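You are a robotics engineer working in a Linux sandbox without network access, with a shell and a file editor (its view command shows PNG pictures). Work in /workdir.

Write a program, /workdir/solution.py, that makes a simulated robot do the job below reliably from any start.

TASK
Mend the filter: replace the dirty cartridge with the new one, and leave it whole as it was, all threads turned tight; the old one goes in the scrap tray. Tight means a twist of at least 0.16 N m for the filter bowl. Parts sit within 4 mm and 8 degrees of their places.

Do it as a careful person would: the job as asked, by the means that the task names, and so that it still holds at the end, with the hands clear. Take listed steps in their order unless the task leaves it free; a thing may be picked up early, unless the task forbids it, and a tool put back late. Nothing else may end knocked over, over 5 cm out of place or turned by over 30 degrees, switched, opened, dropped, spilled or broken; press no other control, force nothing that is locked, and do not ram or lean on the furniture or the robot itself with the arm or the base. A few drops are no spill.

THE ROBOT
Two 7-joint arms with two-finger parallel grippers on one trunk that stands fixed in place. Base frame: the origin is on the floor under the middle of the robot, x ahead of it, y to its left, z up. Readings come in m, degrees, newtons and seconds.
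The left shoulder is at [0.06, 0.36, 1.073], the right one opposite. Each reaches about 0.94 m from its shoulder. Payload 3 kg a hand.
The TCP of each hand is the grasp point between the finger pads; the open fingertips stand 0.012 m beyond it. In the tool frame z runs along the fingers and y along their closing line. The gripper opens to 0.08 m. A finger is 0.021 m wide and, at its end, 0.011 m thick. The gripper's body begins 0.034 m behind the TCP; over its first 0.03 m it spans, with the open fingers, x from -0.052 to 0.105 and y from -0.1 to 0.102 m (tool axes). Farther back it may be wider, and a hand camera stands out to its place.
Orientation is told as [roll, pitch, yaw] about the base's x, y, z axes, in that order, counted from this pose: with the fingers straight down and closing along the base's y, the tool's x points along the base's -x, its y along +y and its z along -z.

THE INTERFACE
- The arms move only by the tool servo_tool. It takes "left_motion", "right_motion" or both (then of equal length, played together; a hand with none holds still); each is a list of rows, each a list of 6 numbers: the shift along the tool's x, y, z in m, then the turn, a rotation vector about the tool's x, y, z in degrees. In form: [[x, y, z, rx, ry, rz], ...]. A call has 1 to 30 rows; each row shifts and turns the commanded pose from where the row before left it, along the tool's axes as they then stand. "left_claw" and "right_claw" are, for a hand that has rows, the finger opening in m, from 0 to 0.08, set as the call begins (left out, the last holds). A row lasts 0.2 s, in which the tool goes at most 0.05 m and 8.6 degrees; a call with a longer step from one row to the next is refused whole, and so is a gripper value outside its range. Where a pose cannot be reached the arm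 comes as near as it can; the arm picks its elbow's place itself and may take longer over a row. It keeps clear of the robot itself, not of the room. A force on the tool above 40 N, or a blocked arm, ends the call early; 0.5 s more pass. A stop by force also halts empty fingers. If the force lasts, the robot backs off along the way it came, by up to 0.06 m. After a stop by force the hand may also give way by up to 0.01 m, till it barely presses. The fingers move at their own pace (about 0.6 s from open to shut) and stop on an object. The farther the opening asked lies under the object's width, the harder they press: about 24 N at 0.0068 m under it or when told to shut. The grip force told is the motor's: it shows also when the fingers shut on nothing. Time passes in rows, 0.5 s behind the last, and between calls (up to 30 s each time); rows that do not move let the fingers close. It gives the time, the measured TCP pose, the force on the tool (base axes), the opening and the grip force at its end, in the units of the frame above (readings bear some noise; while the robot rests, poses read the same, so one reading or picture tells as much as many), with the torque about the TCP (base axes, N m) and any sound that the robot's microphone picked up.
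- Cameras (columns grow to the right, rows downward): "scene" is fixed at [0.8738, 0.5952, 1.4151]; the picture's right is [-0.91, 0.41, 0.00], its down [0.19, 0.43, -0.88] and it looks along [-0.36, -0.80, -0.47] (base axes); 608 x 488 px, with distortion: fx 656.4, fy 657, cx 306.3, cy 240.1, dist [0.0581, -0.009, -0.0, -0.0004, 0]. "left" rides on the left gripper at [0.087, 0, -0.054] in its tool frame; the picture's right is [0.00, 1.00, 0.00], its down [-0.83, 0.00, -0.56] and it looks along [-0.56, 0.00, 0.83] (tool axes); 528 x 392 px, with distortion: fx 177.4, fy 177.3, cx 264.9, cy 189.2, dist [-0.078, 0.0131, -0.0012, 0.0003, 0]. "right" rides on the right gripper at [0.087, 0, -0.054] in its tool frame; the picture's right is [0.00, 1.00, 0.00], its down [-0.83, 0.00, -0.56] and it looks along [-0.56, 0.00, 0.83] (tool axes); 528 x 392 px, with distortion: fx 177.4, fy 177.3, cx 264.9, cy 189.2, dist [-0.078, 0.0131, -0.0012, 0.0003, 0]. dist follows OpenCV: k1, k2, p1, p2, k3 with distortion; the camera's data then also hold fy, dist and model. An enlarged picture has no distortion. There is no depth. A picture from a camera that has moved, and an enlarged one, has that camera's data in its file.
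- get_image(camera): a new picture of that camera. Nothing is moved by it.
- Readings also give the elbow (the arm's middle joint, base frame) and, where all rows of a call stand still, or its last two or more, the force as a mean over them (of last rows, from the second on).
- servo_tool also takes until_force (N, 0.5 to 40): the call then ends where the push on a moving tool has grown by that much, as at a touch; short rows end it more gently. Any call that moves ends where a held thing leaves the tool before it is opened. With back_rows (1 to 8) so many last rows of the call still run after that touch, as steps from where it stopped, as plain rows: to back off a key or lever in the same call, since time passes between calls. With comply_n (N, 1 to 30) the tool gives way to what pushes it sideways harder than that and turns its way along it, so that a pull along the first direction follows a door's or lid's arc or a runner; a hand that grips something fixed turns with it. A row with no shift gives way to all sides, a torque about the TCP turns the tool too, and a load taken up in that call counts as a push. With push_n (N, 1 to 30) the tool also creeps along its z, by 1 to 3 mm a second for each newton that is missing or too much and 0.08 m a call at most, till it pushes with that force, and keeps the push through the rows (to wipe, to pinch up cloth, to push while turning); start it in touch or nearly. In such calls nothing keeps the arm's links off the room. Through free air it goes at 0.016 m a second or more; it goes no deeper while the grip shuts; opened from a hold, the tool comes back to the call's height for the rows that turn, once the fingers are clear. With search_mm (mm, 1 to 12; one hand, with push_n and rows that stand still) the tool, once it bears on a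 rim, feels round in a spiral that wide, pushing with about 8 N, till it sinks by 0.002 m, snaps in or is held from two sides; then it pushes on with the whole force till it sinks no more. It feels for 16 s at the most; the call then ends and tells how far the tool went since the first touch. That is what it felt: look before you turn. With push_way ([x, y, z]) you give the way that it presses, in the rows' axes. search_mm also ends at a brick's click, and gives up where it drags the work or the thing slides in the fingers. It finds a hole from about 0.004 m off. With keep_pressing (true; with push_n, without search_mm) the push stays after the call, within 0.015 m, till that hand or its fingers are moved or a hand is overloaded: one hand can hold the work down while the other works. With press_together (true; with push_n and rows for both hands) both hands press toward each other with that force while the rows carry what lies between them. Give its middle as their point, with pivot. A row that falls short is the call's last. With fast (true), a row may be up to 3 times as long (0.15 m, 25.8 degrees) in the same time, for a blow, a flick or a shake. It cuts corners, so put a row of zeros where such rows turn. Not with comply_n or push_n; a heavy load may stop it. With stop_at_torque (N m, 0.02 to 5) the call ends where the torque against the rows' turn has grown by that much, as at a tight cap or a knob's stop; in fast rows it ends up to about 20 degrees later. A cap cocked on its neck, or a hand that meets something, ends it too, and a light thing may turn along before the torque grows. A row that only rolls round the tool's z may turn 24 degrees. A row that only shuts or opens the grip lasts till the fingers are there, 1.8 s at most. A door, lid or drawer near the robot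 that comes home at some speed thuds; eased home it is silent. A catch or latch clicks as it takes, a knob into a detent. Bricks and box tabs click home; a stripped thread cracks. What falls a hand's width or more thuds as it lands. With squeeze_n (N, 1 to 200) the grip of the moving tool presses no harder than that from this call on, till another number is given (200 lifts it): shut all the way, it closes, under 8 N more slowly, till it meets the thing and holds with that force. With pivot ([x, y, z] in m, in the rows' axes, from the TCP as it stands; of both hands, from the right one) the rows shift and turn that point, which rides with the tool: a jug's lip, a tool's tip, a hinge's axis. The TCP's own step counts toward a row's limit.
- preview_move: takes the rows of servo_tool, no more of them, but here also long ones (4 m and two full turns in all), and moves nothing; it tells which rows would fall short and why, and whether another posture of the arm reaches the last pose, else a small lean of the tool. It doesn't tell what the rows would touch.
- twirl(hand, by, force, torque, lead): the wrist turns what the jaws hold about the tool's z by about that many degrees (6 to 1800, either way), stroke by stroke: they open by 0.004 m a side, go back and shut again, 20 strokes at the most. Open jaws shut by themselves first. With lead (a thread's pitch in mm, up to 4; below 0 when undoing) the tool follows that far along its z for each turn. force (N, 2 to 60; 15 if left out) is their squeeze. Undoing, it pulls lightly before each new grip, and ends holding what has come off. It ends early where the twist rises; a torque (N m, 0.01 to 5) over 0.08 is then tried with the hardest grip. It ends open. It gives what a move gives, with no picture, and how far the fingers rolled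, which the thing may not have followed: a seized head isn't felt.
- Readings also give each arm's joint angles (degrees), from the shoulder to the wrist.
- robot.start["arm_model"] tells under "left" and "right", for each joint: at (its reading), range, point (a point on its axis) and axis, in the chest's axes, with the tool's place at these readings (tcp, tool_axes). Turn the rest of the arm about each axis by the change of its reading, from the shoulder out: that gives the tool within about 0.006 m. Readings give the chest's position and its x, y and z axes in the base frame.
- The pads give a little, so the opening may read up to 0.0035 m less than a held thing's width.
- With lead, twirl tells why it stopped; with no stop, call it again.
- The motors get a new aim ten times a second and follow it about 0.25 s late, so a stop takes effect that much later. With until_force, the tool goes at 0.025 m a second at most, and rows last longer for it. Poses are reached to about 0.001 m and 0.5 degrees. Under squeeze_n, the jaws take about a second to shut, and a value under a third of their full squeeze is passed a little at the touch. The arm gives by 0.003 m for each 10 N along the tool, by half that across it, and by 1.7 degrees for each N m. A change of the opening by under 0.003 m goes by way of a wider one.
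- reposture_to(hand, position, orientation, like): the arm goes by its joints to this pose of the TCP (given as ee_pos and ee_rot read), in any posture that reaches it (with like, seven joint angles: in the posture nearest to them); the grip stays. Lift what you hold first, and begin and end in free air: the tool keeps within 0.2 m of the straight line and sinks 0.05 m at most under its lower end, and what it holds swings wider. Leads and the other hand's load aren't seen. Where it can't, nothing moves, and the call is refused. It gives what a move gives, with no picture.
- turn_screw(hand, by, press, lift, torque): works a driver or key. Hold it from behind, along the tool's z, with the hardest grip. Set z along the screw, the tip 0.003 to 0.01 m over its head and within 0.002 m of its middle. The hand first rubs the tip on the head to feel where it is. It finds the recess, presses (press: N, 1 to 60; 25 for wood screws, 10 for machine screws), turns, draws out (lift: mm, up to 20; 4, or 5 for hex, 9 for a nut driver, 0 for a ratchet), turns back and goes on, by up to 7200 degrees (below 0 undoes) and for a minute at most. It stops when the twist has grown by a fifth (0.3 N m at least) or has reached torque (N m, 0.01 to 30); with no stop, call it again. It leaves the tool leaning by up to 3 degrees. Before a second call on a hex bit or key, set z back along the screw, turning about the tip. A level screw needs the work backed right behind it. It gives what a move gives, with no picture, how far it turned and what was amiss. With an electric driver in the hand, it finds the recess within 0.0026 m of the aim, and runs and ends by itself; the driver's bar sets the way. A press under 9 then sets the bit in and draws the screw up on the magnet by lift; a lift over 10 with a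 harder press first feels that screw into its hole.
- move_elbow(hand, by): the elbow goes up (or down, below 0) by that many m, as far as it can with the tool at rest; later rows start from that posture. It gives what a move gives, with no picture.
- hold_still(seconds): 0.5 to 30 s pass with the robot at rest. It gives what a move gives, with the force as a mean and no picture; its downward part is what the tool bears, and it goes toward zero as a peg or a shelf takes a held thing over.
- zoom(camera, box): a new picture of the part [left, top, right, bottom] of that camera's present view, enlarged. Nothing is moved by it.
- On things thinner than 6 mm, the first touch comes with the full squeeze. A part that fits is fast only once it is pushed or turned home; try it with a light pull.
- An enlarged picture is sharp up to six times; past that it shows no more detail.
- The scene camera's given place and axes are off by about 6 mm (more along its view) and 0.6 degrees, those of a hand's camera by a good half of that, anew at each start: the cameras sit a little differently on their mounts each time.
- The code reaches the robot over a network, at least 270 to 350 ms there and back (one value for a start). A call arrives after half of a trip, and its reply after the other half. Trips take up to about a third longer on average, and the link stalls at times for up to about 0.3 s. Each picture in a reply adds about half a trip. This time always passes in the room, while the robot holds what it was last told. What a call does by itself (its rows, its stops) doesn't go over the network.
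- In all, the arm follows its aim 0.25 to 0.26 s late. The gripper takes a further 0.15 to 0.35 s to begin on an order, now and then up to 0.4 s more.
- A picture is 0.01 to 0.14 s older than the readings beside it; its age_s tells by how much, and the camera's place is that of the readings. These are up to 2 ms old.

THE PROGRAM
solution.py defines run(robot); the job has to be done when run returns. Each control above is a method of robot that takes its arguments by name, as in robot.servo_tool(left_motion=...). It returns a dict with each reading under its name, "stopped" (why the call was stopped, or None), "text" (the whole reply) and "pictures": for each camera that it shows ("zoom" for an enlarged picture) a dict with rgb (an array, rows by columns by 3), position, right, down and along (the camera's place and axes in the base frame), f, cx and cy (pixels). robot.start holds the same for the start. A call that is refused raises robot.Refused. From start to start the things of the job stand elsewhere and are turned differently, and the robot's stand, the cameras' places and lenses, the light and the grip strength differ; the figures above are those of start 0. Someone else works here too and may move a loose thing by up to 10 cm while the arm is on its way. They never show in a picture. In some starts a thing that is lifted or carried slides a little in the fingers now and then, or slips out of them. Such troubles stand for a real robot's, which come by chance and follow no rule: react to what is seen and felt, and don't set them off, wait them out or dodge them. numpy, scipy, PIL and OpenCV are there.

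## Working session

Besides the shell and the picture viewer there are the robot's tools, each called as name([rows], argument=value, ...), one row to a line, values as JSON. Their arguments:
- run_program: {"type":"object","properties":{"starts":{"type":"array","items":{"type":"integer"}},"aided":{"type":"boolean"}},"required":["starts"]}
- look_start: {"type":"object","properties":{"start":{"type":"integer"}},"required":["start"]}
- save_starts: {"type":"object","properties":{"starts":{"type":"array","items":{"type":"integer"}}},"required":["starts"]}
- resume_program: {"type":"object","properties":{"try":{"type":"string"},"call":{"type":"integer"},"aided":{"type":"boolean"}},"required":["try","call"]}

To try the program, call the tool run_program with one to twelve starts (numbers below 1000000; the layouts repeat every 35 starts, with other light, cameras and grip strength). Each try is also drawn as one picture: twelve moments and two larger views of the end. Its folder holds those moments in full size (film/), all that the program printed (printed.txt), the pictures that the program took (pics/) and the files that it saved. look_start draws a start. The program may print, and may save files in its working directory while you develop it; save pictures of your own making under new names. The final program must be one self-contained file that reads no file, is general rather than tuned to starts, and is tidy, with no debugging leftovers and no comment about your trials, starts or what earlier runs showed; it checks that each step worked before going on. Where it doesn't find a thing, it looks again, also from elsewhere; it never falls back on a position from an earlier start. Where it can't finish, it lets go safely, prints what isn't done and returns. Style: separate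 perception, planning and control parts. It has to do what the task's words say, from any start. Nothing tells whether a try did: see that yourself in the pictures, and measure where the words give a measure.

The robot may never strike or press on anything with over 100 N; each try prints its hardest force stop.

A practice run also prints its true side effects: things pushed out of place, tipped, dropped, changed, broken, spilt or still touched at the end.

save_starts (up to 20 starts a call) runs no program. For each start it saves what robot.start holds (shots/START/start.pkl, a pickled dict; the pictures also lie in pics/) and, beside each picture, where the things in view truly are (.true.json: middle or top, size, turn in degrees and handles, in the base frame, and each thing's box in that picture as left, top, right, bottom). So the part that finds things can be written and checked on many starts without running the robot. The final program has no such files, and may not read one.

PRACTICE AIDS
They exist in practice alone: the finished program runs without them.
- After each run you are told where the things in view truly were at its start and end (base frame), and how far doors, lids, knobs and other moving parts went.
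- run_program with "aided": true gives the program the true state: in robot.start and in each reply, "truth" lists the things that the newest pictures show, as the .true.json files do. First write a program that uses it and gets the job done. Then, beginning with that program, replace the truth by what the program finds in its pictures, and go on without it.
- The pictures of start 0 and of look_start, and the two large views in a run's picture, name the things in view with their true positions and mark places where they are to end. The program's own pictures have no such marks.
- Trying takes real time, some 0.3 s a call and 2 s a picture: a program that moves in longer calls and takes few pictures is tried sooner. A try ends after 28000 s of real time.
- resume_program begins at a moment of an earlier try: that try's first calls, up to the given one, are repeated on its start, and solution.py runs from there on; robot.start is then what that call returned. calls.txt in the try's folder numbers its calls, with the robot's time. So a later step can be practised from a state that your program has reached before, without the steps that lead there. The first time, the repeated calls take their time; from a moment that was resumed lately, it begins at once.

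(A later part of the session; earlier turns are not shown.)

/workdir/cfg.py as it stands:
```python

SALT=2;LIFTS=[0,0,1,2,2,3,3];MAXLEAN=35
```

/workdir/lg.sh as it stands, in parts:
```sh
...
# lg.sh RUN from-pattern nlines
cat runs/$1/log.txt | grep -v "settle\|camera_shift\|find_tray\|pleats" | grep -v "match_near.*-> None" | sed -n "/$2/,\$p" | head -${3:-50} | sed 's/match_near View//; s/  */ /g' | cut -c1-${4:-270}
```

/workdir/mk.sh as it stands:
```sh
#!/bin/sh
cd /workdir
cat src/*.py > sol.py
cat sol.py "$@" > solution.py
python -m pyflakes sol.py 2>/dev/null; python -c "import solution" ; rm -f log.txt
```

```bash
cd /workdir && echo "SALT=3;LIFTS=[0,0,1,2,2,2,3,3];MAXLEAN=30" > cfg.py && ./mk.sh dbg.py cfg.py drop.py
```

```text
(no output)
```

run_program(starts=[93,94,95,96,97,98,99,100,101,102,103,104], aided=true)

```text
start 93: the program ran to its end; ended at 456 s after 225 calls; force stops 0; side effects: none; picture: runs/027_start93/film.png
truly, at the start (base frame, m): cartridge middle [0.647, 0.129, 0.872], turned -32.0 degrees; filter bowl middle [0.69, -0.015, 0.91], turned -90.0 degrees; dirty cartridge middle [0.69, -0.015, 0.91], turned -90.0 degrees; scrap top [0.563, -0.018, 0.854], turned -57.0 degrees; blue t-shirt middle [0.582, 0.269, 0.876]; scrap tray middle [0.563, -0.018, 0.861], turned -57.0 degrees; cup pallet middle [0.8, 0.445, 0.875], turned -90.0 degrees
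truly, at the end (base frame, m): cartridge middle [0.689, -0.016, 0.91], turned -32.0 degrees; filter bowl middle [0.69, -0.015, 0.91], turned -62.0 degrees; dirty cartridge middle [0.561, -0.016, 0.869], turned -107.0 degrees; scrap top [0.562, -0.018, 0.854], turned -57.0 degrees; scrap tray middle [0.562, -0.018, 0.861], turned -57.0 degrees; blue t-shirt middle [0.582, 0.269, 0.876]
Setback: dropped on purpose.
The filter is mended.

start 94: the program ran to its end; ended at 463 s after 250 calls; force stops 0; side effects: none; picture: runs/027_start94/film.png
truly, at the start (base frame, m): cartridge middle [0.652, 0.045, 0.872], turned -138.0 degrees; filter bowl middle [0.69, -0.065, 0.91], turned -90.0 degrees; dirty cartridge middle [0.69, -0.065, 0.91], turned -90.0 degrees; scrap top [0.526, -0.128, 0.854], turned -95.0 degrees; blue t-shirt middle [0.582, 0.219, 0.876]; scrap tray middle [0.526, -0.128, 0.861], turned -95.0 degrees
truly, at the end (base frame, m): cartridge middle [0.69, -0.064, 0.91], turned -158.0 degrees; filter bowl middle [0.69, -0.065, 0.91], turned -47.0 degrees; dirty cartridge middle [0.524, -0.128, 0.876], turned -83.0 degrees; scrap top [0.526, -0.128, 0.854], turned -95.0 degrees; scrap tray middle [0.526, -0.128, 0.861], turned -95.0 degrees; blue t-shirt middle [0.582, 0.219, 0.876]
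Setback: dropped on purpose.
The filter is mended.

start 95: the program ran to its end; ended at 678 s after 351 calls; force stops 0; side effects: none; picture: runs/027_start95/film.png
truly, at the start (base frame, m): cartridge middle [0.602, 0.145, 0.872], turned 152.0 degrees; filter bowl middle [0.74, -0.015, 0.91], turned -90.0 degrees; dirty cartridge middle [0.74, -0.015, 0.91], turned -90.0 degrees; scrap top [0.641, -0.026, 0.856], turned 87.0 degrees; blue t-shirt middle [0.632, 0.269, 0.876]; scrap tray middle [0.641, -0.026, 0.863], turned 87.0 degrees
truly, at the end (base frame, m): cartridge middle [0.739, -0.015, 0.91], turned 92.0 degrees; filter bowl middle [0.74, -0.015, 0.91], turned -105.0 degrees; dirty cartridge middle [0.635, -0.03, 0.876], turned -99.0 degrees; scrap top [0.633, -0.032, 0.854], turned 87.0 degrees; scrap tray middle [0.633, -0.032, 0.861], turned 87.0 degrees; blue t-shirt middle [0.632, 0.269, 0.876]
Setback: dropped on purpose.
Setback: the hand met something on its way down.
Setback: the hand met something on its way down.
Setback: the fingers didn't close on the part.
Setback: the hand met something on its way down.
The filter is mended.

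start 96: the program ran to its end; ended at 383 s after 199 calls; force stops 0; side effects: vf dirty was dropped, not set down; picture: runs/027_start96/film.png
truly, at the start (base frame, m): cartridge middle [0.826, -0.075, 0.872], turned 176.0 degrees; filter bowl middle [0.74, -0.015, 0.91], turned -90.0 degrees; dirty cartridge middle [0.74, -0.015, 0.91], turned -90.0 degrees; scrap top [0.618, 0.087, 0.854], turned -155.0 degrees; blue t-shirt middle [0.632, 0.269, 0.876]; scrap tray middle [0.618, 0.087, 0.861], turned -155.0 degrees; cup pallet middle [0.85, 0.445, 0.875], turned -90.0 degrees
truly, at the end (base frame, m): cartridge middle [0.741, -0.015, 0.91], turned 176.0 degrees; filter bowl middle [0.74, -0.015, 0.91], turned -78.0 degrees; dirty cartridge middle [0.596, 0.094, 0.876], turned -86.0 degrees; scrap top [0.618, 0.087, 0.854], turned -155.0 degrees; scrap tray middle [0.618, 0.087, 0.861], turned -155.0 degrees; blue t-shirt middle [0.632, 0.269, 0.876]
Setback: dropped on purpose.
The filter is mended.

start 97: the program ran to its end; ended at 434 s after 215 calls; force stops 0; side effects: vf dirty was dropped, not set down; picture: runs/027_start97/film.png
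truly, at the start (base frame, m): cartridge middle [0.54, -0.002, 0.872], turned -133.0 degrees; filter bowl middle [0.69, -0.115, 0.91], turned -90.0 degrees; dirty cartridge middle [0.69, -0.115, 0.91], turned -90.0 degrees; scrap top [0.591, -0.173, 0.854], turned -73.0 degrees; blue t-shirt middle [0.582, 0.169, 0.876]; scrap tray middle [0.591, -0.173, 0.861], turned -73.0 degrees; cup pallet middle [0.8, 0.345, 0.875], turned -90.0 degrees
truly, at the end (base frame, m): cartridge middle [0.69, -0.116, 0.91], turned -133.0 degrees; filter bowl middle [0.69, -0.115, 0.91], turned -80.0 degrees; dirty cartridge middle [0.621, -0.202, 0.869], turned 125.0 degrees; scrap top [0.591, -0.173, 0.854], turned -73.0 degrees; scrap tray middle [0.591, -0.173, 0.861], turned -73.0 degrees; blue t-shirt middle [0.582, 0.169, 0.876]
Setback: dropped on purpose.
The filter is mended.

start 98: the program ran to its end; ended at 525 s after 279 calls; force stops 0; side effects: none; picture: runs/027_start98/film.png
truly, at the start (base frame, m): cartridge middle [0.712, 0.019, 0.872], turned 13.0 degrees; filter bowl middle [0.69, 0.085, 0.91], turned -90.0 degrees; dirty cartridge middle [0.69, 0.085, 0.91], turned -90.0 degrees; scrap top [0.521, 0.046, 0.854], turned -77.0 degrees; blue t-shirt middle [0.583, 0.369, 0.876]; scrap tray middle [0.521, 0.046, 0.861], turned -77.0 degrees
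truly, at the end (base frame, m): cartridge middle [0.69, 0.086, 0.91], turned 23.0 degrees; filter bowl middle [0.69, 0.085, 0.91], turned -20.0 degrees; dirty cartridge middle [0.52, 0.048, 0.876], turned -134.0 degrees; scrap top [0.521, 0.046, 0.854], turned -77.0 degrees; scrap tray middle [0.521, 0.046, 0.861], turned -77.0 degrees; blue t-shirt middle [0.583, 0.369, 0.876]
Setback: dropped on purpose.
The filter is mended.

start 99: the program ran to its end; ended at 17 s after 8 calls; force stops 0; side effects: none; picture: runs/027_start99/film.png
truly, at the start (base frame, m): cartridge middle [0.688, -0.151, 0.872], turned 94.0 degrees; filter bowl middle [0.79, -0.065, 0.91], turned -90.0 degrees; dirty cartridge middle [0.79, -0.065, 0.91], turned -90.0 degrees; scrap top [0.646, -0.055, 0.854], turned -85.0 degrees; blue t-shirt middle [0.682, 0.219, 0.876]; scrap tray middle [0.646, -0.055, 0.861], turned -85.0 degrees
truly, at the end (base frame, m): cartridge middle [0.688, -0.151, 0.872], turned 94.0 degrees; filter bowl middle [0.79, -0.065, 0.91], turned -90.0 degrees; dirty cartridge middle [0.79, -0.065, 0.91], turned -90.0 degrees; scrap top [0.646, -0.055, 0.854], turned -85.0 degrees; scrap tray middle [0.646, -0.055, 0.861], turned -85.0 degrees; blue t-shirt middle [0.682, 0.219, 0.876]
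Stopped: the arm fell short of its aim.
Not done: finding the filter, and all that follows.

start 100: the program ran to its end; ended at 2198 s after 735 calls; force stops 0; side effects: none; picture: runs/027_start100/film.png
truly, at the start (base frame, m): cartridge middle [0.76, 0.2, 0.872], turned 111.0 degrees; filter bowl middle [0.74, 0.035, 0.91], turned -90.0 degrees; dirty cartridge middle [0.74, 0.035, 0.91], turned -90.0 degrees; scrap top [0.613, 0.041, 0.854], turned -13.0 degrees; blue t-shirt middle [0.633, 0.319, 0.876]; scrap tray middle [0.613, 0.041, 0.861], turned -13.0 degrees
truly, at the end (base frame, m): cartridge middle [0.76, 0.2, 0.872], turned 111.0 degrees; filter bowl middle [0.573, 0.208, 0.876], turned 139.0 degrees; dirty cartridge middle [0.74, 0.035, 0.91], turned -90.0 degrees; scrap top [0.61, 0.037, 0.854], turned -12.0 degrees; blue t-shirt middle [0.633, 0.319, 0.876]; scrap tray middle [0.61, 0.037, 0.861], turned -12.0 degrees; cup pallet middle [0.85, 0.495, 0.875], turned -90.0 degrees
Setback: dropped on purpose.
Setback: the bowl is no longer where it was.
Setback: the bowl is no longer where it was.
Setback: the bowl is no longer where it was.
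Setback: the bowl is no longer where it was.
Setback: the bowl is no longer where it was.
Setback: the bowl is no longer where it was.
Setback: the bowl is no longer where it was.
Setback: the bowl is no longer where it was.
Setback: the bowl is no longer where it was.
Setback: the bowl is no longer where it was.
Setback: the bowl is no longer where it was.
Setback: the bowl is no longer where it was.
Stopped: the job isn't getting anywhere.
Not done: dirty cartridge into the scrap tray; new cartridge into the filter; bowl on and tight.

start 101: the program ran to its end; ended at 971 s after 566 calls; force stops 0; side effects: none; picture: runs/027_start101/film.png
truly, at the start (base frame, m): cartridge middle [0.667, -0.034, 0.872], turned 107.0 degrees; filter bowl middle [0.79, -0.115, 0.91], turned -90.0 degrees; dirty cartridge middle [0.79, -0.115, 0.91], turned -90.0 degrees; scrap top [0.653, -0.163, 0.854], turned -90.0 degrees; blue t-shirt middle [0.682, 0.169, 0.876]; scrap tray middle [0.653, -0.163, 0.861], turned -90.0 degrees
truly, at the end (base frame, m): cartridge middle [0.79, -0.114, 0.91], turned 107.0 degrees; filter bowl middle [0.79, -0.115, 0.91], turned -28.0 degrees; dirty cartridge middle [0.655, -0.162, 0.876], turned -120.0 degrees; scrap top [0.653, -0.163, 0.854], turned -90.0 degrees; scrap tray middle [0.653, -0.163, 0.861], turned -90.0 degrees; blue t-shirt middle [0.682, 0.169, 0.876]
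Setback: dropped on purpose.
Setback: the bowl is no longer where it was.
The filter is mended.

start 102: the program ran to its end; ended at 675 s after 346 calls; force stops 0; side effects: none; picture: runs/027_start102/film.png
truly, at the start (base frame, m): cartridge middle [0.687, 0.002, 0.872], turned 70.0 degrees; filter bowl middle [0.79, -0.115, 0.91], turned -90.0 degrees; dirty cartridge middle [0.79, -0.115, 0.91], turned -90.0 degrees; scrap top [0.677, -0.178, 0.854], turned -85.0 degrees; blue t-shirt middle [0.682, 0.169, 0.876]; scrap tray middle [0.677, -0.178, 0.861], turned -85.0 degrees
truly, at the end (base frame, m): cartridge middle [0.79, -0.116, 0.91], turned 69.0 degrees; filter bowl middle [0.79, -0.115, 0.91], turned 60.0 degrees; dirty cartridge middle [0.675, -0.177, 0.876], turned -135.0 degrees; scrap top [0.677, -0.178, 0.854], turned -85.0 degrees; scrap tray middle [0.677, -0.178, 0.861], turned -85.0 degrees; blue t-shirt middle [0.682, 0.169, 0.876]
Setback: dropped on purpose.
Setback: the part slipped out of the fingers.
The filter is mended.

start 103: the program ran to its end; ended at 442 s after 225 calls; force stops 0; side effects: none; picture: runs/027_start103/film.png
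truly, at the start (base frame, m): cartridge middle [0.768, -0.156, 0.872], turned -144.0 degrees; filter bowl middle [0.79, -0.065, 0.91], turned -90.0 degrees; dirty cartridge middle [0.79, -0.065, 0.91], turned -90.0 degrees; scrap top [0.645, -0.037, 0.854], turned -164.0 degrees; blue t-shirt middle [0.682, 0.219, 0.876]; scrap tray middle [0.645, -0.037, 0.861], turned -164.0 degrees
truly, at the end (base frame, m): cartridge middle [0.79, -0.066, 0.91], turned -4.0 degrees; filter bowl middle [0.79, -0.065, 0.91], turned -156.0 degrees; dirty cartridge middle [0.644, -0.038, 0.876], turned -75.0 degrees; scrap top [0.645, -0.037, 0.854], turned -164.0 degrees; scrap tray middle [0.645, -0.037, 0.861], turned -164.0 degrees; blue t-shirt middle [0.682, 0.219, 0.876]
Setback: dropped on purpose.
The filter is mended.

start 104: the program ran to its end; ended at 1396 s after 733 calls; force stops 0; side effects: none; picture: runs/027_start104/film.png
truly, at the start (base frame, m): cartridge middle [0.521, 0.083, 0.872], turned 142.0 degrees; filter bowl middle [0.64, -0.065, 0.91], turned -90.0 degrees; dirty cartridge middle [0.64, -0.065, 0.91], turned -90.0 degrees; scrap top [0.496, -0.09, 0.854], turned 178.0 degrees; blue t-shirt middle [0.532, 0.219, 0.876]; scrap tray middle [0.496, -0.09, 0.861], turned 178.0 degrees
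truly, at the end (base frame, m): cartridge middle [0.521, 0.083, 0.872], turned 142.0 degrees; filter bowl middle [0.628, 0.058, 0.88], turned 31.0 degrees; dirty cartridge middle [0.625, 0.06, 0.876], turned 35.0 degrees; scrap top [0.496, -0.09, 0.854], turned 178.0 degrees; blue t-shirt middle [0.532, 0.219, 0.876]; scrap tray middle [0.496, -0.09, 0.861], turned 178.0 degrees; cup pallet middle [0.75, 0.395, 0.875], turned -90.0 degrees
Setback: dropped on purpose.
Stopped: the job isn't getting anywhere.
Not done: dirty cartridge into the scrap tray; new cartridge into the filter; bowl on and tight.
```

```bash
cd /workdir; cat runs/027_start99/log.txt | cut -c1-300; cat runs/027_start99/calls.txt | cut -c1-200; echo; grep -v "match_near.*-> None\|find_tray\|pleats\|settle" runs/027_start104/log.txt | sed -n '/DROP/,$p' | sed 's/match_near View//; s/  */ /g' | cut -c1-250 | head -75
```

```text
[3 0]    match_near View FILT P([798. -84. 923.] tilt 0.0 hd 0 s 0.71) [0.006 0.006 0.006] -> P([799.7 -64.3 906.9] tilt 0.3 hd 95 s 0.87) filter[790 -65 910]t0y-90 dirty [790 -65 910]t0y-90 cartri[ 688 -151  872]t0y94 
[5 0]    match_near View CART P([ 697.7 -148.3  868.9] tilt 0.0 hd 0 s 0.96) [0.006 0.006 0.006] -> P([ 697.2 -150.1  868.6] tilt 0.4 hd 109 s 1.00) filter[790 -65 910]t0y-90 dirty [790 -65 910]t0y-90 cartri[ 688 -151  872]t0y94 
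[5 0]    pleats_are_brown View P([ 697.2 -150.1  868.6] tilt 0.4 hd 109 s 1.00) -> False  
[5 0]    search new cartridge -> P([ 697.2 -150.1  868.6] tilt 0.4 hd 109 s 1.00)  
[7 13] >> calibrate  filter[790 -65 910]t0y-90 dirty [790 -65 910]t0y-90 cartri[ 688 -151  872]t0y94
[8 17]      TEXT servo_tool ['right hand out of reach, approached as far as the arm can: row 12 (row 12: the arm is stretched; short by 0.017 m and 0.0 degrees)']
[8 17] PRINT Stopped: the arm fell short of its aim.
[8 17] PRINT Not done: finding the filter, and all that follows.
[8 17] END filter[790 -65 910]t0y-90 dirty [790 -65 910]t0y-90 cartri[ 688 -151  872]t0y94
1 0.2 s get_image
2 0.8 s get_image
3 4.7 s zoom
4 7.1 s get_image
5 8.1 s zoom
6 13.0 s servo_tool
7 13.4 s get_image
8 17.1 s servo_tool

[62 146] DROP bowl H([640.6 -65.3 998.7] yaw 164 lean [-11.3 -18.6]) 0.0
[64 150] PRINT Setback: dropped on purpose.
[64 150] >> make_safe filter[ 732 -148 880]t180y179 dirty [ 732 -150 876]t180y-178 cartri[521 83 872]t0y142
[66 152] >> review [bowl,dirty cartridge,new cartridge] filter[ 732 -148 880]t180y179 dirty [ 732 -150 876]t180y-178 cartri[521 83 872]t0y142
[71 158] CART P([521.4 82.7 872. ] tilt 0.1 hd 43 s 0.91) [0.014 0.014 0.014] -> P([521. 83.7 872.1] tilt 0.1 hd 39 s 0.92) filter[ 732 -148 880]t180y179 dirty [ 732 -150 876]t180y-178 cartri[521 83 872]t0y142 
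[84 158] BOWL P([651.6 287. 900.5] tilt 45.0 hd 90 s 0.53) [0.006 0.006 0.006] -> P([655.2 291.7 894.7] tilt 44.8 hd 89 s 0.64) filter[ 732 -148 880]t180y179 dirty [ 732 -150 876]t180y-178 cartri[521 83 872]t0y142 
[87 158] BOWL P([611.6 -65. 900.5] tilt 45.0 hd -0 s 0.44) [0.006 0.006 0.006] -> P([614. -64.8 904.8] tilt 55.9 hd 0 s 0.69) filter[ 732 -148 880]t180y179 dirty [ 732 -150 876]t180y-178 cartri[521 83 872]t0y142 
[88 158] BOWL P([574.2 -65.1 877.9] tilt 124.1 hd -180 s 0.00) [0.004 0.004 0.004] -> P([570.2 -65.9 884.6] tilt 125.0 hd 180 s 0.62) filter[ 732 -148 880]t180y179 dirty [ 732 -150 876]t180y-178 cartri[521 83 872]t0y142 
[89 158] BOWL P([611.6 -65. 900.5] tilt 45.0 hd -0 s 0.44) [0.006 0.006 0.006] -> P([614.1 -64.8 904.6] tilt 55.9 hd 0 s 0.66) filter[ 732 -148 880]t180y179 dirty [ 732 -150 876]t180y-178 cartri[521 83 872]t0y142 
[90 158] BOWL P([574.4 -65.1 877.7] tilt 124.1 hd -180 s 0.00) [0.004 0.004 0.004] -> P([573.7 -65. 880. ] tilt 123.6 hd -180 s 0.67) filter[ 732 -148 880]t180y179 dirty [ 732 -150 876]t180y-178 cartri[521 83 872]t0y142 
[90 158] search bowl -> None 
[100 158] search dirty cartridge -> None 
[110 280] FULL P([645.6 -56. 880.9] tilt 0.0 hd 0 s 0.30) [0.006 0.006 0.006] -> P([651.5 -43.9 855.5] tilt 6.3 hd 74 s 0.97) filter[ 732 -148 880]t180y179 dirty [ 732 -150 876]t180y-178 cartri[521 83 872]t0y142 
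[111 280] FULL P([645.6 -56. 880.9] tilt 0.0 hd 0 s 0.29) [0.006 0.006 0.006] -> P([651.4 -44.9 853.8] tilt 2.8 hd 71 s 0.94) filter[ 732 -148 880]t180y179 dirty [ 732 -150 876]t180y-178 cartri[521 83 872]t0y142 
[112 280] BOWL P([ 732.6 -149. 880.9] tilt 180.0 hd -90 s 0.81) [0.006 0.006 0.006] -> P([ 731.5 -148.5 880.8] tilt 179.8 hd 152 s 0.95) filter[ 732 -148 880]t180y179 dirty [ 732 -150 876]t180y-178 cartri[521 83 872]t0y142 
[113 280] BOWL P([ 731.6 -148.6 928.8] tilt 0.2 hd -28 s 0.00) [0.004 0.004 0.004] -> P([ 731.4 -148.9 929. ] tilt 1.0 hd -40 s 0.83) filter[ 732 -148 880]t180y179 dirty [ 732 -150 876]t180y-178 cartri[521 83 872]t0y142 
[113 280] search bowl -> P([ 731.5 -148.5 880.8] tilt 179.8 hd 152 s 0.95) 
[116 280] CART P([ 735.6 -152. 872.9] tilt 0.0 hd 0 s 0.81) [0.006 0.006 0.006] -> P([ 732.1 -150.8 876.7] tilt 0.4 hd 5 s 0.89) filter[ 732 -148 880]t180y179 dirty [ 732 -150 876]t180y-178 cartri[521 83 872]t0y142 
[124 280] CART P([ 723.6 -145. 887.1] tilt 22.0 hd -60 s 0.79) [0.006 0.006 0.006] -> P([ 732.3 -150.5 876.4] tilt 0.9 hd -83 s 0.90) filter[ 732 -148 880]t180y179 dirty [ 732 -150 876]t180y-178 cartri[521 83 872]t0y142 
[127 280] search dirty cartridge -> None 
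[133 363] CART P([ 732.6 -149. 872.9] tilt 0.0 hd 0 s 0.80) [0.006 0.006 0.006] -> P([ 731.9 -150.2 877.4] tilt 0.8 hd 98 s 0.84) filter[ 732 -148 880]t180y179 dirty [ 732 -150 876]t180y-178 cartri[521 83 872]t0y142 
[133 363] search dirty cartridge -> P([ 731.9 -150.2 877.4] tilt 0.8 hd 98 s 0.84) 
[133 363] >> move_aside bowl filter[ 732 -148 880]t180y179 dirty [ 732 -150 876]t180y-178 cartri[521 83 872]t0y142
[134 363] choose [..1116] -> O(2.4 H([ 731.5 -148.5 879.8] yaw 0 lean [0. 0.]) 0.070) 
[136 376] BOWL P([ 731.5 -148.5 880.8] tilt 179.8 hd 152 s 0.95) [0.016 0.016 0.016] -> P([ 731. -147.6 880.8] tilt 179.9 hd 115 s 0.97) filter[ 732 -148 880]t180y179 dirty [ 732 -150 876]t180y-178 cartri[521 83 872]t0y142 
[140 385] feel [H([ 731. -147.6 914.8] yaw 0 lean [0. 0.]),H([ 731. -147.6 879.8] yaw 0 lean [0. 0.])] -> False H([ 730. -147.2 879.1] yaw 0 lean [-0.1 0.4]) op 0.0697
[141 385] BOWL P([ 731. -147.6 880.8] tilt 179.9 hd 115 s 0.97) [0.008 0.008 0.008] -> P([ 731. -148.4 880.6] tilt 179.6 hd 180 s 0.60) filter[ 732 -148 880]t180y179 dirty [ 732 -150 876]t180y-178 cartri[521 83 872]t0y142 
[143 390] close_on 0.0520 -> None H([ 730.7 -147.8 880.4] yaw 0 lean [ 0.2 -0.3]) op 0.0516
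[144 392] feel [H([ 730.7 -147.8 888.4] yaw 0 lean [ 0.2 -0.3])] 6 0.0020 -> False H([ 731.6 -147.9 888.1] yaw 0 lean [ 0.2 -0.3]) op 0.0516
[144 392] pull_free -> True H([ 731.6 -147.9 888.1] yaw 0 lean [ 0.2 -0.3]) op 0.0516
[146 394] >> put_aside filter[ 732 -147 955]t180y179 dirty [ 733 -149 951]t180y-178 cartri[521 83 872]t0y142
[146 394] free_spots [ 0.7316 -0.147 0.9548] -> [..20] 
[147 394] choose [..360] -> O(96.9 H([767.3 -65. 880.5] yaw 0 lean [ 0.1 -0.3]) 0.070) 
[150 402] feel [H([767.1 -64.3 867.8] yaw 0 lean [ 0.1 -0.3])] 4 0.0030 -> True H([768.5 -63.5 880.3] yaw 0 lean [ 0.2 -0.3]) op 0.0516
[154 405] BOWL P([768.8 -63.5 880.7] tilt 179.9 hd 115 s 0.97) [0.012 0.012 0.012] -> P([767.9 -64.5 879.9] tilt 179.9 hd 153 s 0.98) filter[769 -64 880]t180y179 dirty [769 -66 876]t180y-178 cartri[521 83 872]t0y142 
[154 405] >> move_aside bowl filter[769 -64 880]t180y179 dirty [769 -66 876]t180y-178 cartri[521 83 872]t0y142
[155 405] choose [..1115] -> O(2.4 H([767.9 -64.5 878.9] yaw 0 lean [0. 0.]) 0.070) 
[157 409] BOWL P([767.9 -64.5 879.9] tilt 179.9 hd 153 s 0.98) [0.016 0.016 0.016] -> P([768.3 -64.6 880.7] tilt 179.9 hd 143 s 0.98) filter[769 -64 880]t180y179 dirty [769 -66 876]t180y-178 cartri[521 83 872]t0y142 
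[160 417] feel [H([768.3 -64.6 914.7] yaw 0 lean [0. 0.]),H([768.3 -64.6 879.7] yaw 0 lean [0. 0.])] -> False H([768.3 -65. 880. ] yaw -0 lean [-0.3 -0.1]) op 0.0697
[161 417] BOWL P([768.3 -64.6 880.7] tilt 179.9 hd 143 s 0.98) [0.008 0.008 0.008] -> P([768.4 -65.1 880.5] tilt 179.6 hd 149 s 0.73) filter[769 -64 880]t180y179 dirty [769 -66 876]t180y-178 cartri[521 83 872]t0y142 
[165 424] close_on 0.0520 -> None H([768.3 -65. 879.4] yaw -0 lean [0.3 0.2]) op 0.0515
[166 426] feel [H([768.3 -65. 887.4] yaw -0 lean [0.3 0.2])] 6 0.0020 -> False H([768.3 -65. 886.6] yaw -0 lean [0.3 0.2]) op 0.0515
[166 426] pull_free -> True H([768.3 -65. 886.6] yaw -0 lean [0.3 0.2]) op 0.0515
[168 428] >> put_aside filter[769 -63 956]t180y179 dirty [769 -65 952]t180y-178 cartri[521 83 872]t0y142
[168 428] free_spots [ 0.7683 -0.0629 0.9551] -> [..20] 
[169 428] choose [..360] -> O(94.3 H([767.6 -65. 879.6] yaw 45 lean [0.1 0.3]) 0.070) 
[172 436] feel [H([766.9 -64.9 868.6] yaw 45 lean [0.2 0.5])] 4 0.0030 -> True H([767.6 -64.7 879.2] yaw 45 lean [0.2 0.5]) op 0.0515
[176 439] BOWL P([767.6 -64.7 880.5] tilt 179.7 hd 153 s 0.98) [0.012 0.012 0.012] -> P([767.8 -65.4 880.8] tilt 179.9 hd -120 s 0.99) filter[768 -65 880]t180y-136 dirty [770 -66 876]t180y-132 cartri[521 83 872]t0y142 
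[176 439] >> move_aside bowl filter[768 -65 880]t180y-136 dirty [770 -66 876]t180y-132 cartri[521 83 872]t0y142
[177 439] choose [..1113] -> O(2.4 H([767.8 -65.4 879.8] yaw 0 lean [0. 0.]) 0.070) 
[179 444] BOWL P([767.8 -65.4 880.8] tilt 179.9 hd -120 s 0.99) [0.016 0.016 0.016] -> P([767.6 -65. 880.5] tilt 179.9 hd 169 s 0.97) filter[768 -65 880]t180y-136 dirty [770 -66 876]t180y-132 cartri[521 83 872]t0y142 
[181 450] feel [H([767.6 -65. 914.5] yaw 0 lean [0. 0.]),H([767.6 -65. 879.5] yaw 0 lean [0. 0.])] -> False H([767.8 -65.1 880. ] yaw 0 lean [0.1 0.3]) op 0.0694
[182 450] BOWL P([767.6 -65. 880.5] tilt 179.9 hd 169 s 0.97) [0.008 0.008 0.008] -> P([767.7 -64.8 880.7] tilt 179.7 hd 125 s 0.71) filter[768 -65 880]t180y-136 dirty [770 -66 876]t180y-132 cartri[521 83 872]t0y142 
[184 455] close_on 0.0520 -> None H([767.7 -65. 880.1] yaw 0 lean [ 0. -0.2]) op 0.0502
[185 457] feel [H([767.7 -65. 888.1] yaw 0 lean [ 0. -0.2])] 6 0.0020 -> False H([767.3 -65.4 887.5] yaw 0 lean [-0.1 -0.2]) op 0.0502
[185 457] pull_free -> True H([767.3 -65.4 887.5] yaw 0 lean [-0.1 -0.2]) op 0.0502
[187 459] >> put_aside filter[767 -65 954]t180y-136 dirty [769 -66 950]t180y-132 cartri[521 83 872]t0y142
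[187 459] free_spots [ 0.7666 -0.0652 0.9546] -> [..20] 
[188 459] choose [..360] -> O(94.2 H([767.7 -65.1 880.5] yaw -45 lean [-0.3 -0.2]) 0.070) 
[191 468] feel [H([768.8 -65.2 869.5] yaw -45 lean [-0.1 -0.2])] 4 0.0030 -> True H([769. -65.6 880. ] yaw -45 lean [-0.1 -0.2]) op 0.0502
[195 471] BOWL P([768.9 -65.5 880.4] tilt 179.8 hd 92 s 0.97) [0.012 0.012 0.012] -> P([768.3 -65.8 880.2] tilt 179.7 hd 132 s 0.98) filter[769 -66 880]t180y179 dirty [769 -68 876]t180y-177 cartri[521 83 872]t0y142 
[195 471] >> move_aside bowl filter[769 -66 880]t180y179 dirty [769 -68 876]t180y-177 cartri[521 83 872]t0y142
[196 471] choose [..1115] -> O(2.4 H([768.3 -65.8 879.2] yaw 0 lean [0. 0.]) 0.070) 
[198 476] BOWL P([768.3 -65.8 880.2] tilt 179.7 hd 132 s 0.98) [0.016 0.016 0.016] -> P([768.8 -66.9 880.5] tilt 179.8 hd 150 s 0.98) filter[769 -66 880]t180y179 dirty [769 -68 876]t180y-177 cartri[521 83 872]t0y142 
[203 486] feel [H([768.8 -66.9 914.5] yaw 0 lean [0. 0.]),H([768.8 -66.9 879.5] yaw 0 lean [0. 0.])] -> False H([768.6 -66.8 878.7] yaw -0 lean [0. 0.2]) op 0.0705
[204 486] BOWL P([768.8 -66.9 880.5] tilt 179.8 hd 150 s 0.98) [0.008 0.008 0.008] -> P([768.8 -66.7 880.4] tilt 179.6 hd 136 s 0.65) filter[769 -66 880]t180y179 dirty [769 -68 876]t180y-177 cartri[521 83 872]t0y142 
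[206 491] close_on 0.0520 -> None H([768.6 -66.6 880. ] yaw -0 lean [0. 0.2]) op 0.0517
[207 493] feel [H([768.6 -66.6 888. ] yaw -0 lean [0. 0.2])] 6 0.0020 -> False H([768.7 -66.4 886.8] yaw -0 lean [0. 0.2]) op 0.0517
[207 493] pull_free -> True H([768.7 -66.4 886.8] yaw -0 lean [0. 0.2]) op 0.0517
[209 495] >> put_aside filter[769 -66 955]t180y179 dirty [769 -68 951]t180y-177 cartri[521 83 872]t0y142
[209 495] free_spots [ 0.7682 -0.0662 0.955 ] -> [..20] 
[210 495] choose [..360] -> O(94.2 H([767.6 -65.2 880.4] yaw 90 lean [-0.1 -0.1]) 0.070) 
[213 505] feel [H([767.8 -64.9 866.9] yaw 90 lean [ 0. -0.1])] 4 0.0030 -> True H([767.8 -65.6 880.1] yaw 90 lean [ 0. -0.1]) op 0.0517
[217 508] BOWL P([767.8 -65.4 880.6] tilt 179.9 hd 75 s 0.98) [0.012 0.012 0.012] -> P([767.8 -65.3 880.7] tilt 179.9 hd -146 s 0.97) filter[768 -65 880]t180y-90 dirty [769 -65 876]t180y-87 cartri[521 83 872]t0y142 
[217 508] >> move_aside bowl filter[768 -65 880]t180y-90 dirty [769 -65 876]t180y-87 cartri[521 83 872]t0y142
```

View /workdir/runs/027_start99/film.png

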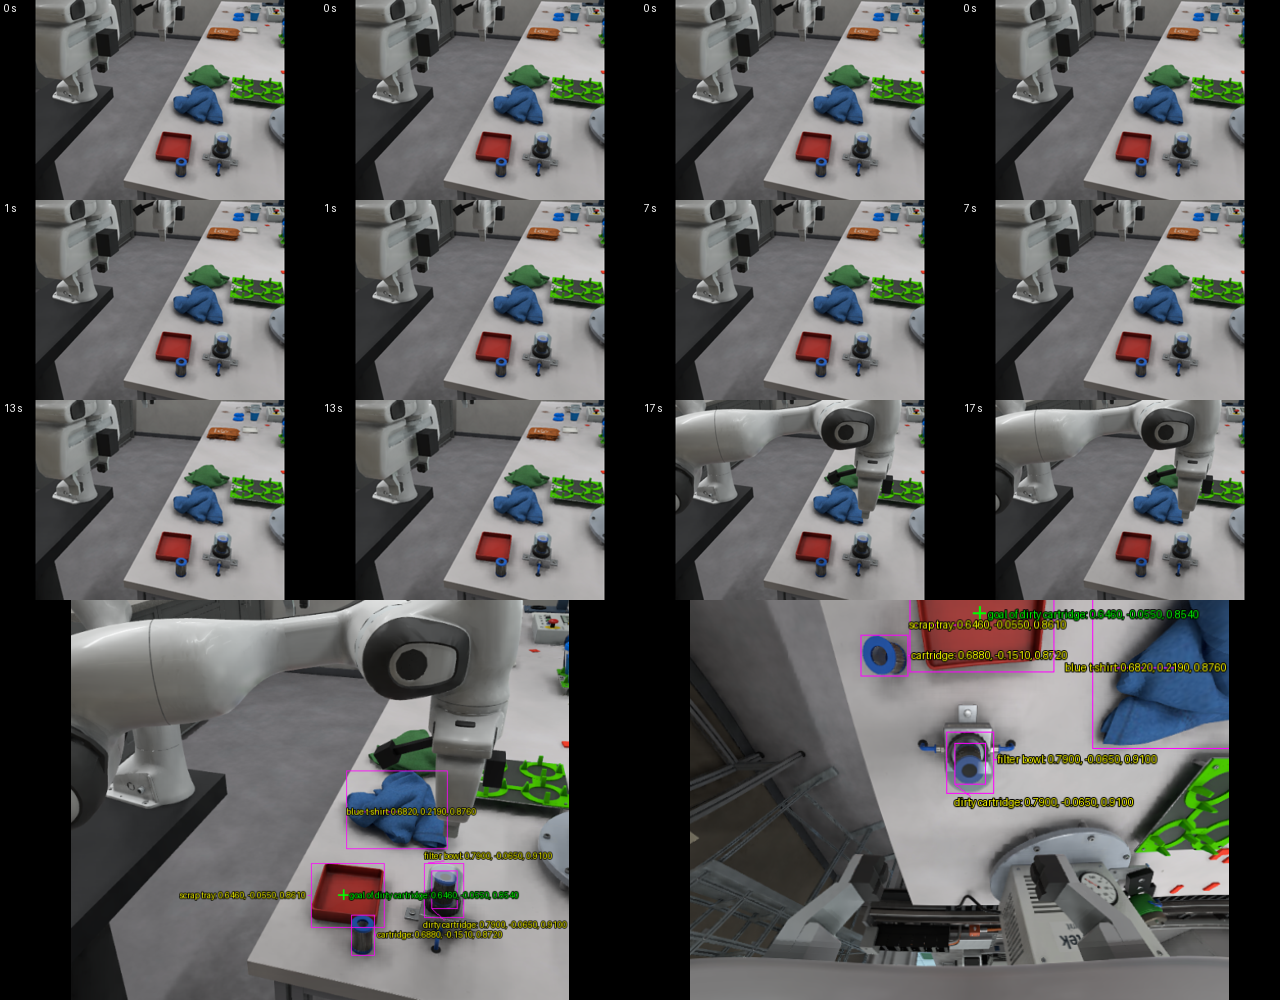

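View /workdir/runs/027_start104/film.png

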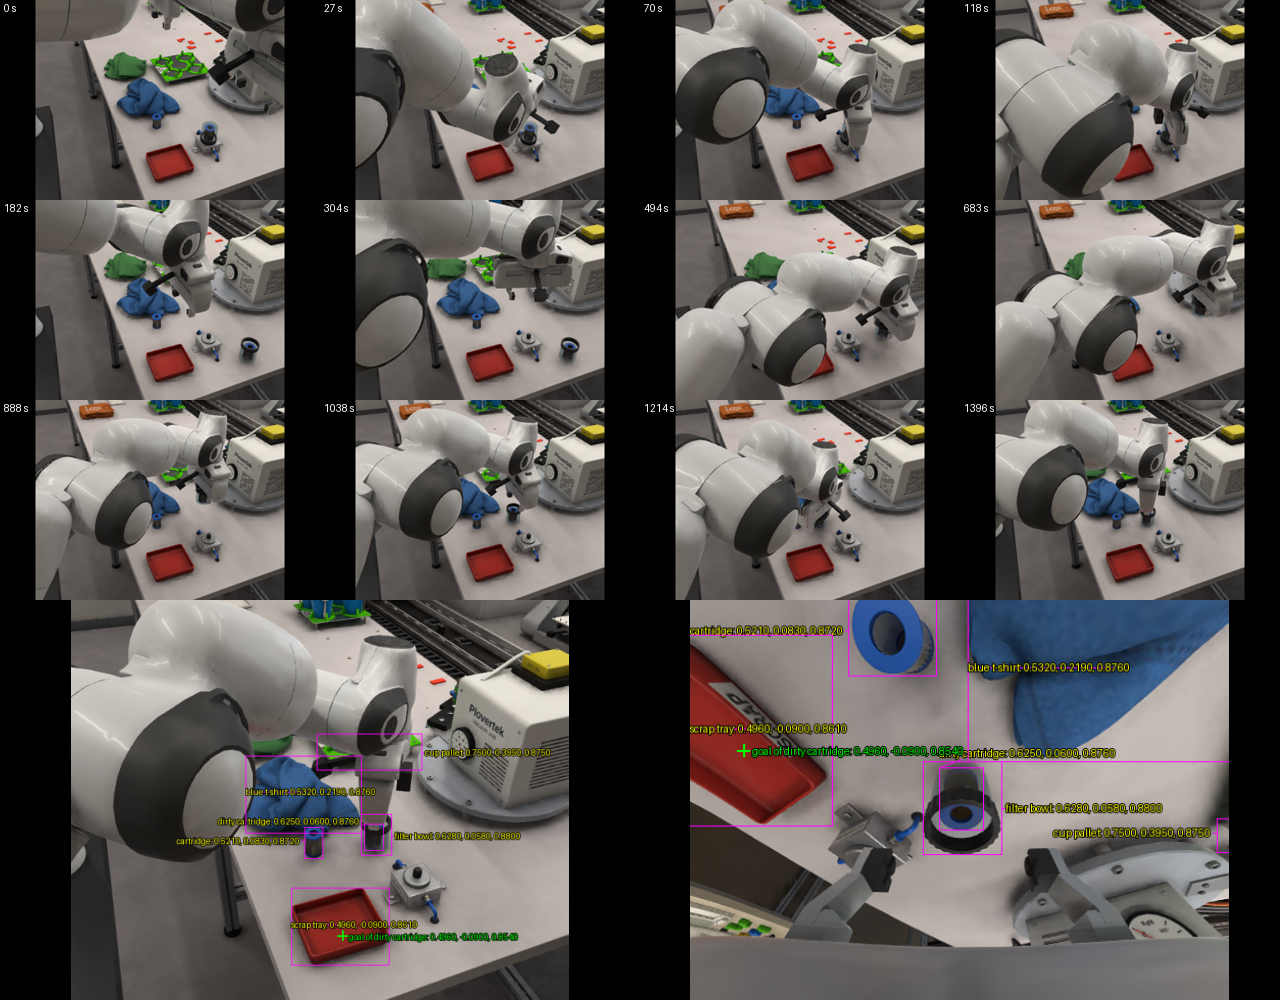

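```bash
cd /workdir && ls && cat mk.sh && wc -l src/*.py && ./mk.sh && wc -l solution.py
```

```text
cfg.py
data.py
dbg.py
dims.py
drop.py
e1.py
e2.py
e3.py
e4.py
e5.py
e6.py
e7.py
e8.py
e9.py
fb.py
fd.py
fr.py
fs.py
fv.py
fv2.py
lg.sh
lib0.py
mk.sh
mont.py
pics
runs
see.py
shots
sol.py
solution.py
src
start0
summ.py
t_creep.py
t_fing.py
t_full.py
t_hand.py
t_p19.py
t_p80.py
t_p80b.py
t_p80c.py
t_plan.py
t_tray.py
top.py
tv.py
v
#!/bin/sh
cd /workdir
cat src/*.py > sol.py
cat sol.py "$@" > solution.py
python -m pyflakes sol.py 2>/dev/null; python -c "import solution" ; rm -f log.txt
   82 src/a_head.py
  414 src/b_see.py
  339 src/c_plan.py
  101 src/d_ctl.py
  528 src/e_job.py
 1464 total
1464 solution.py
```

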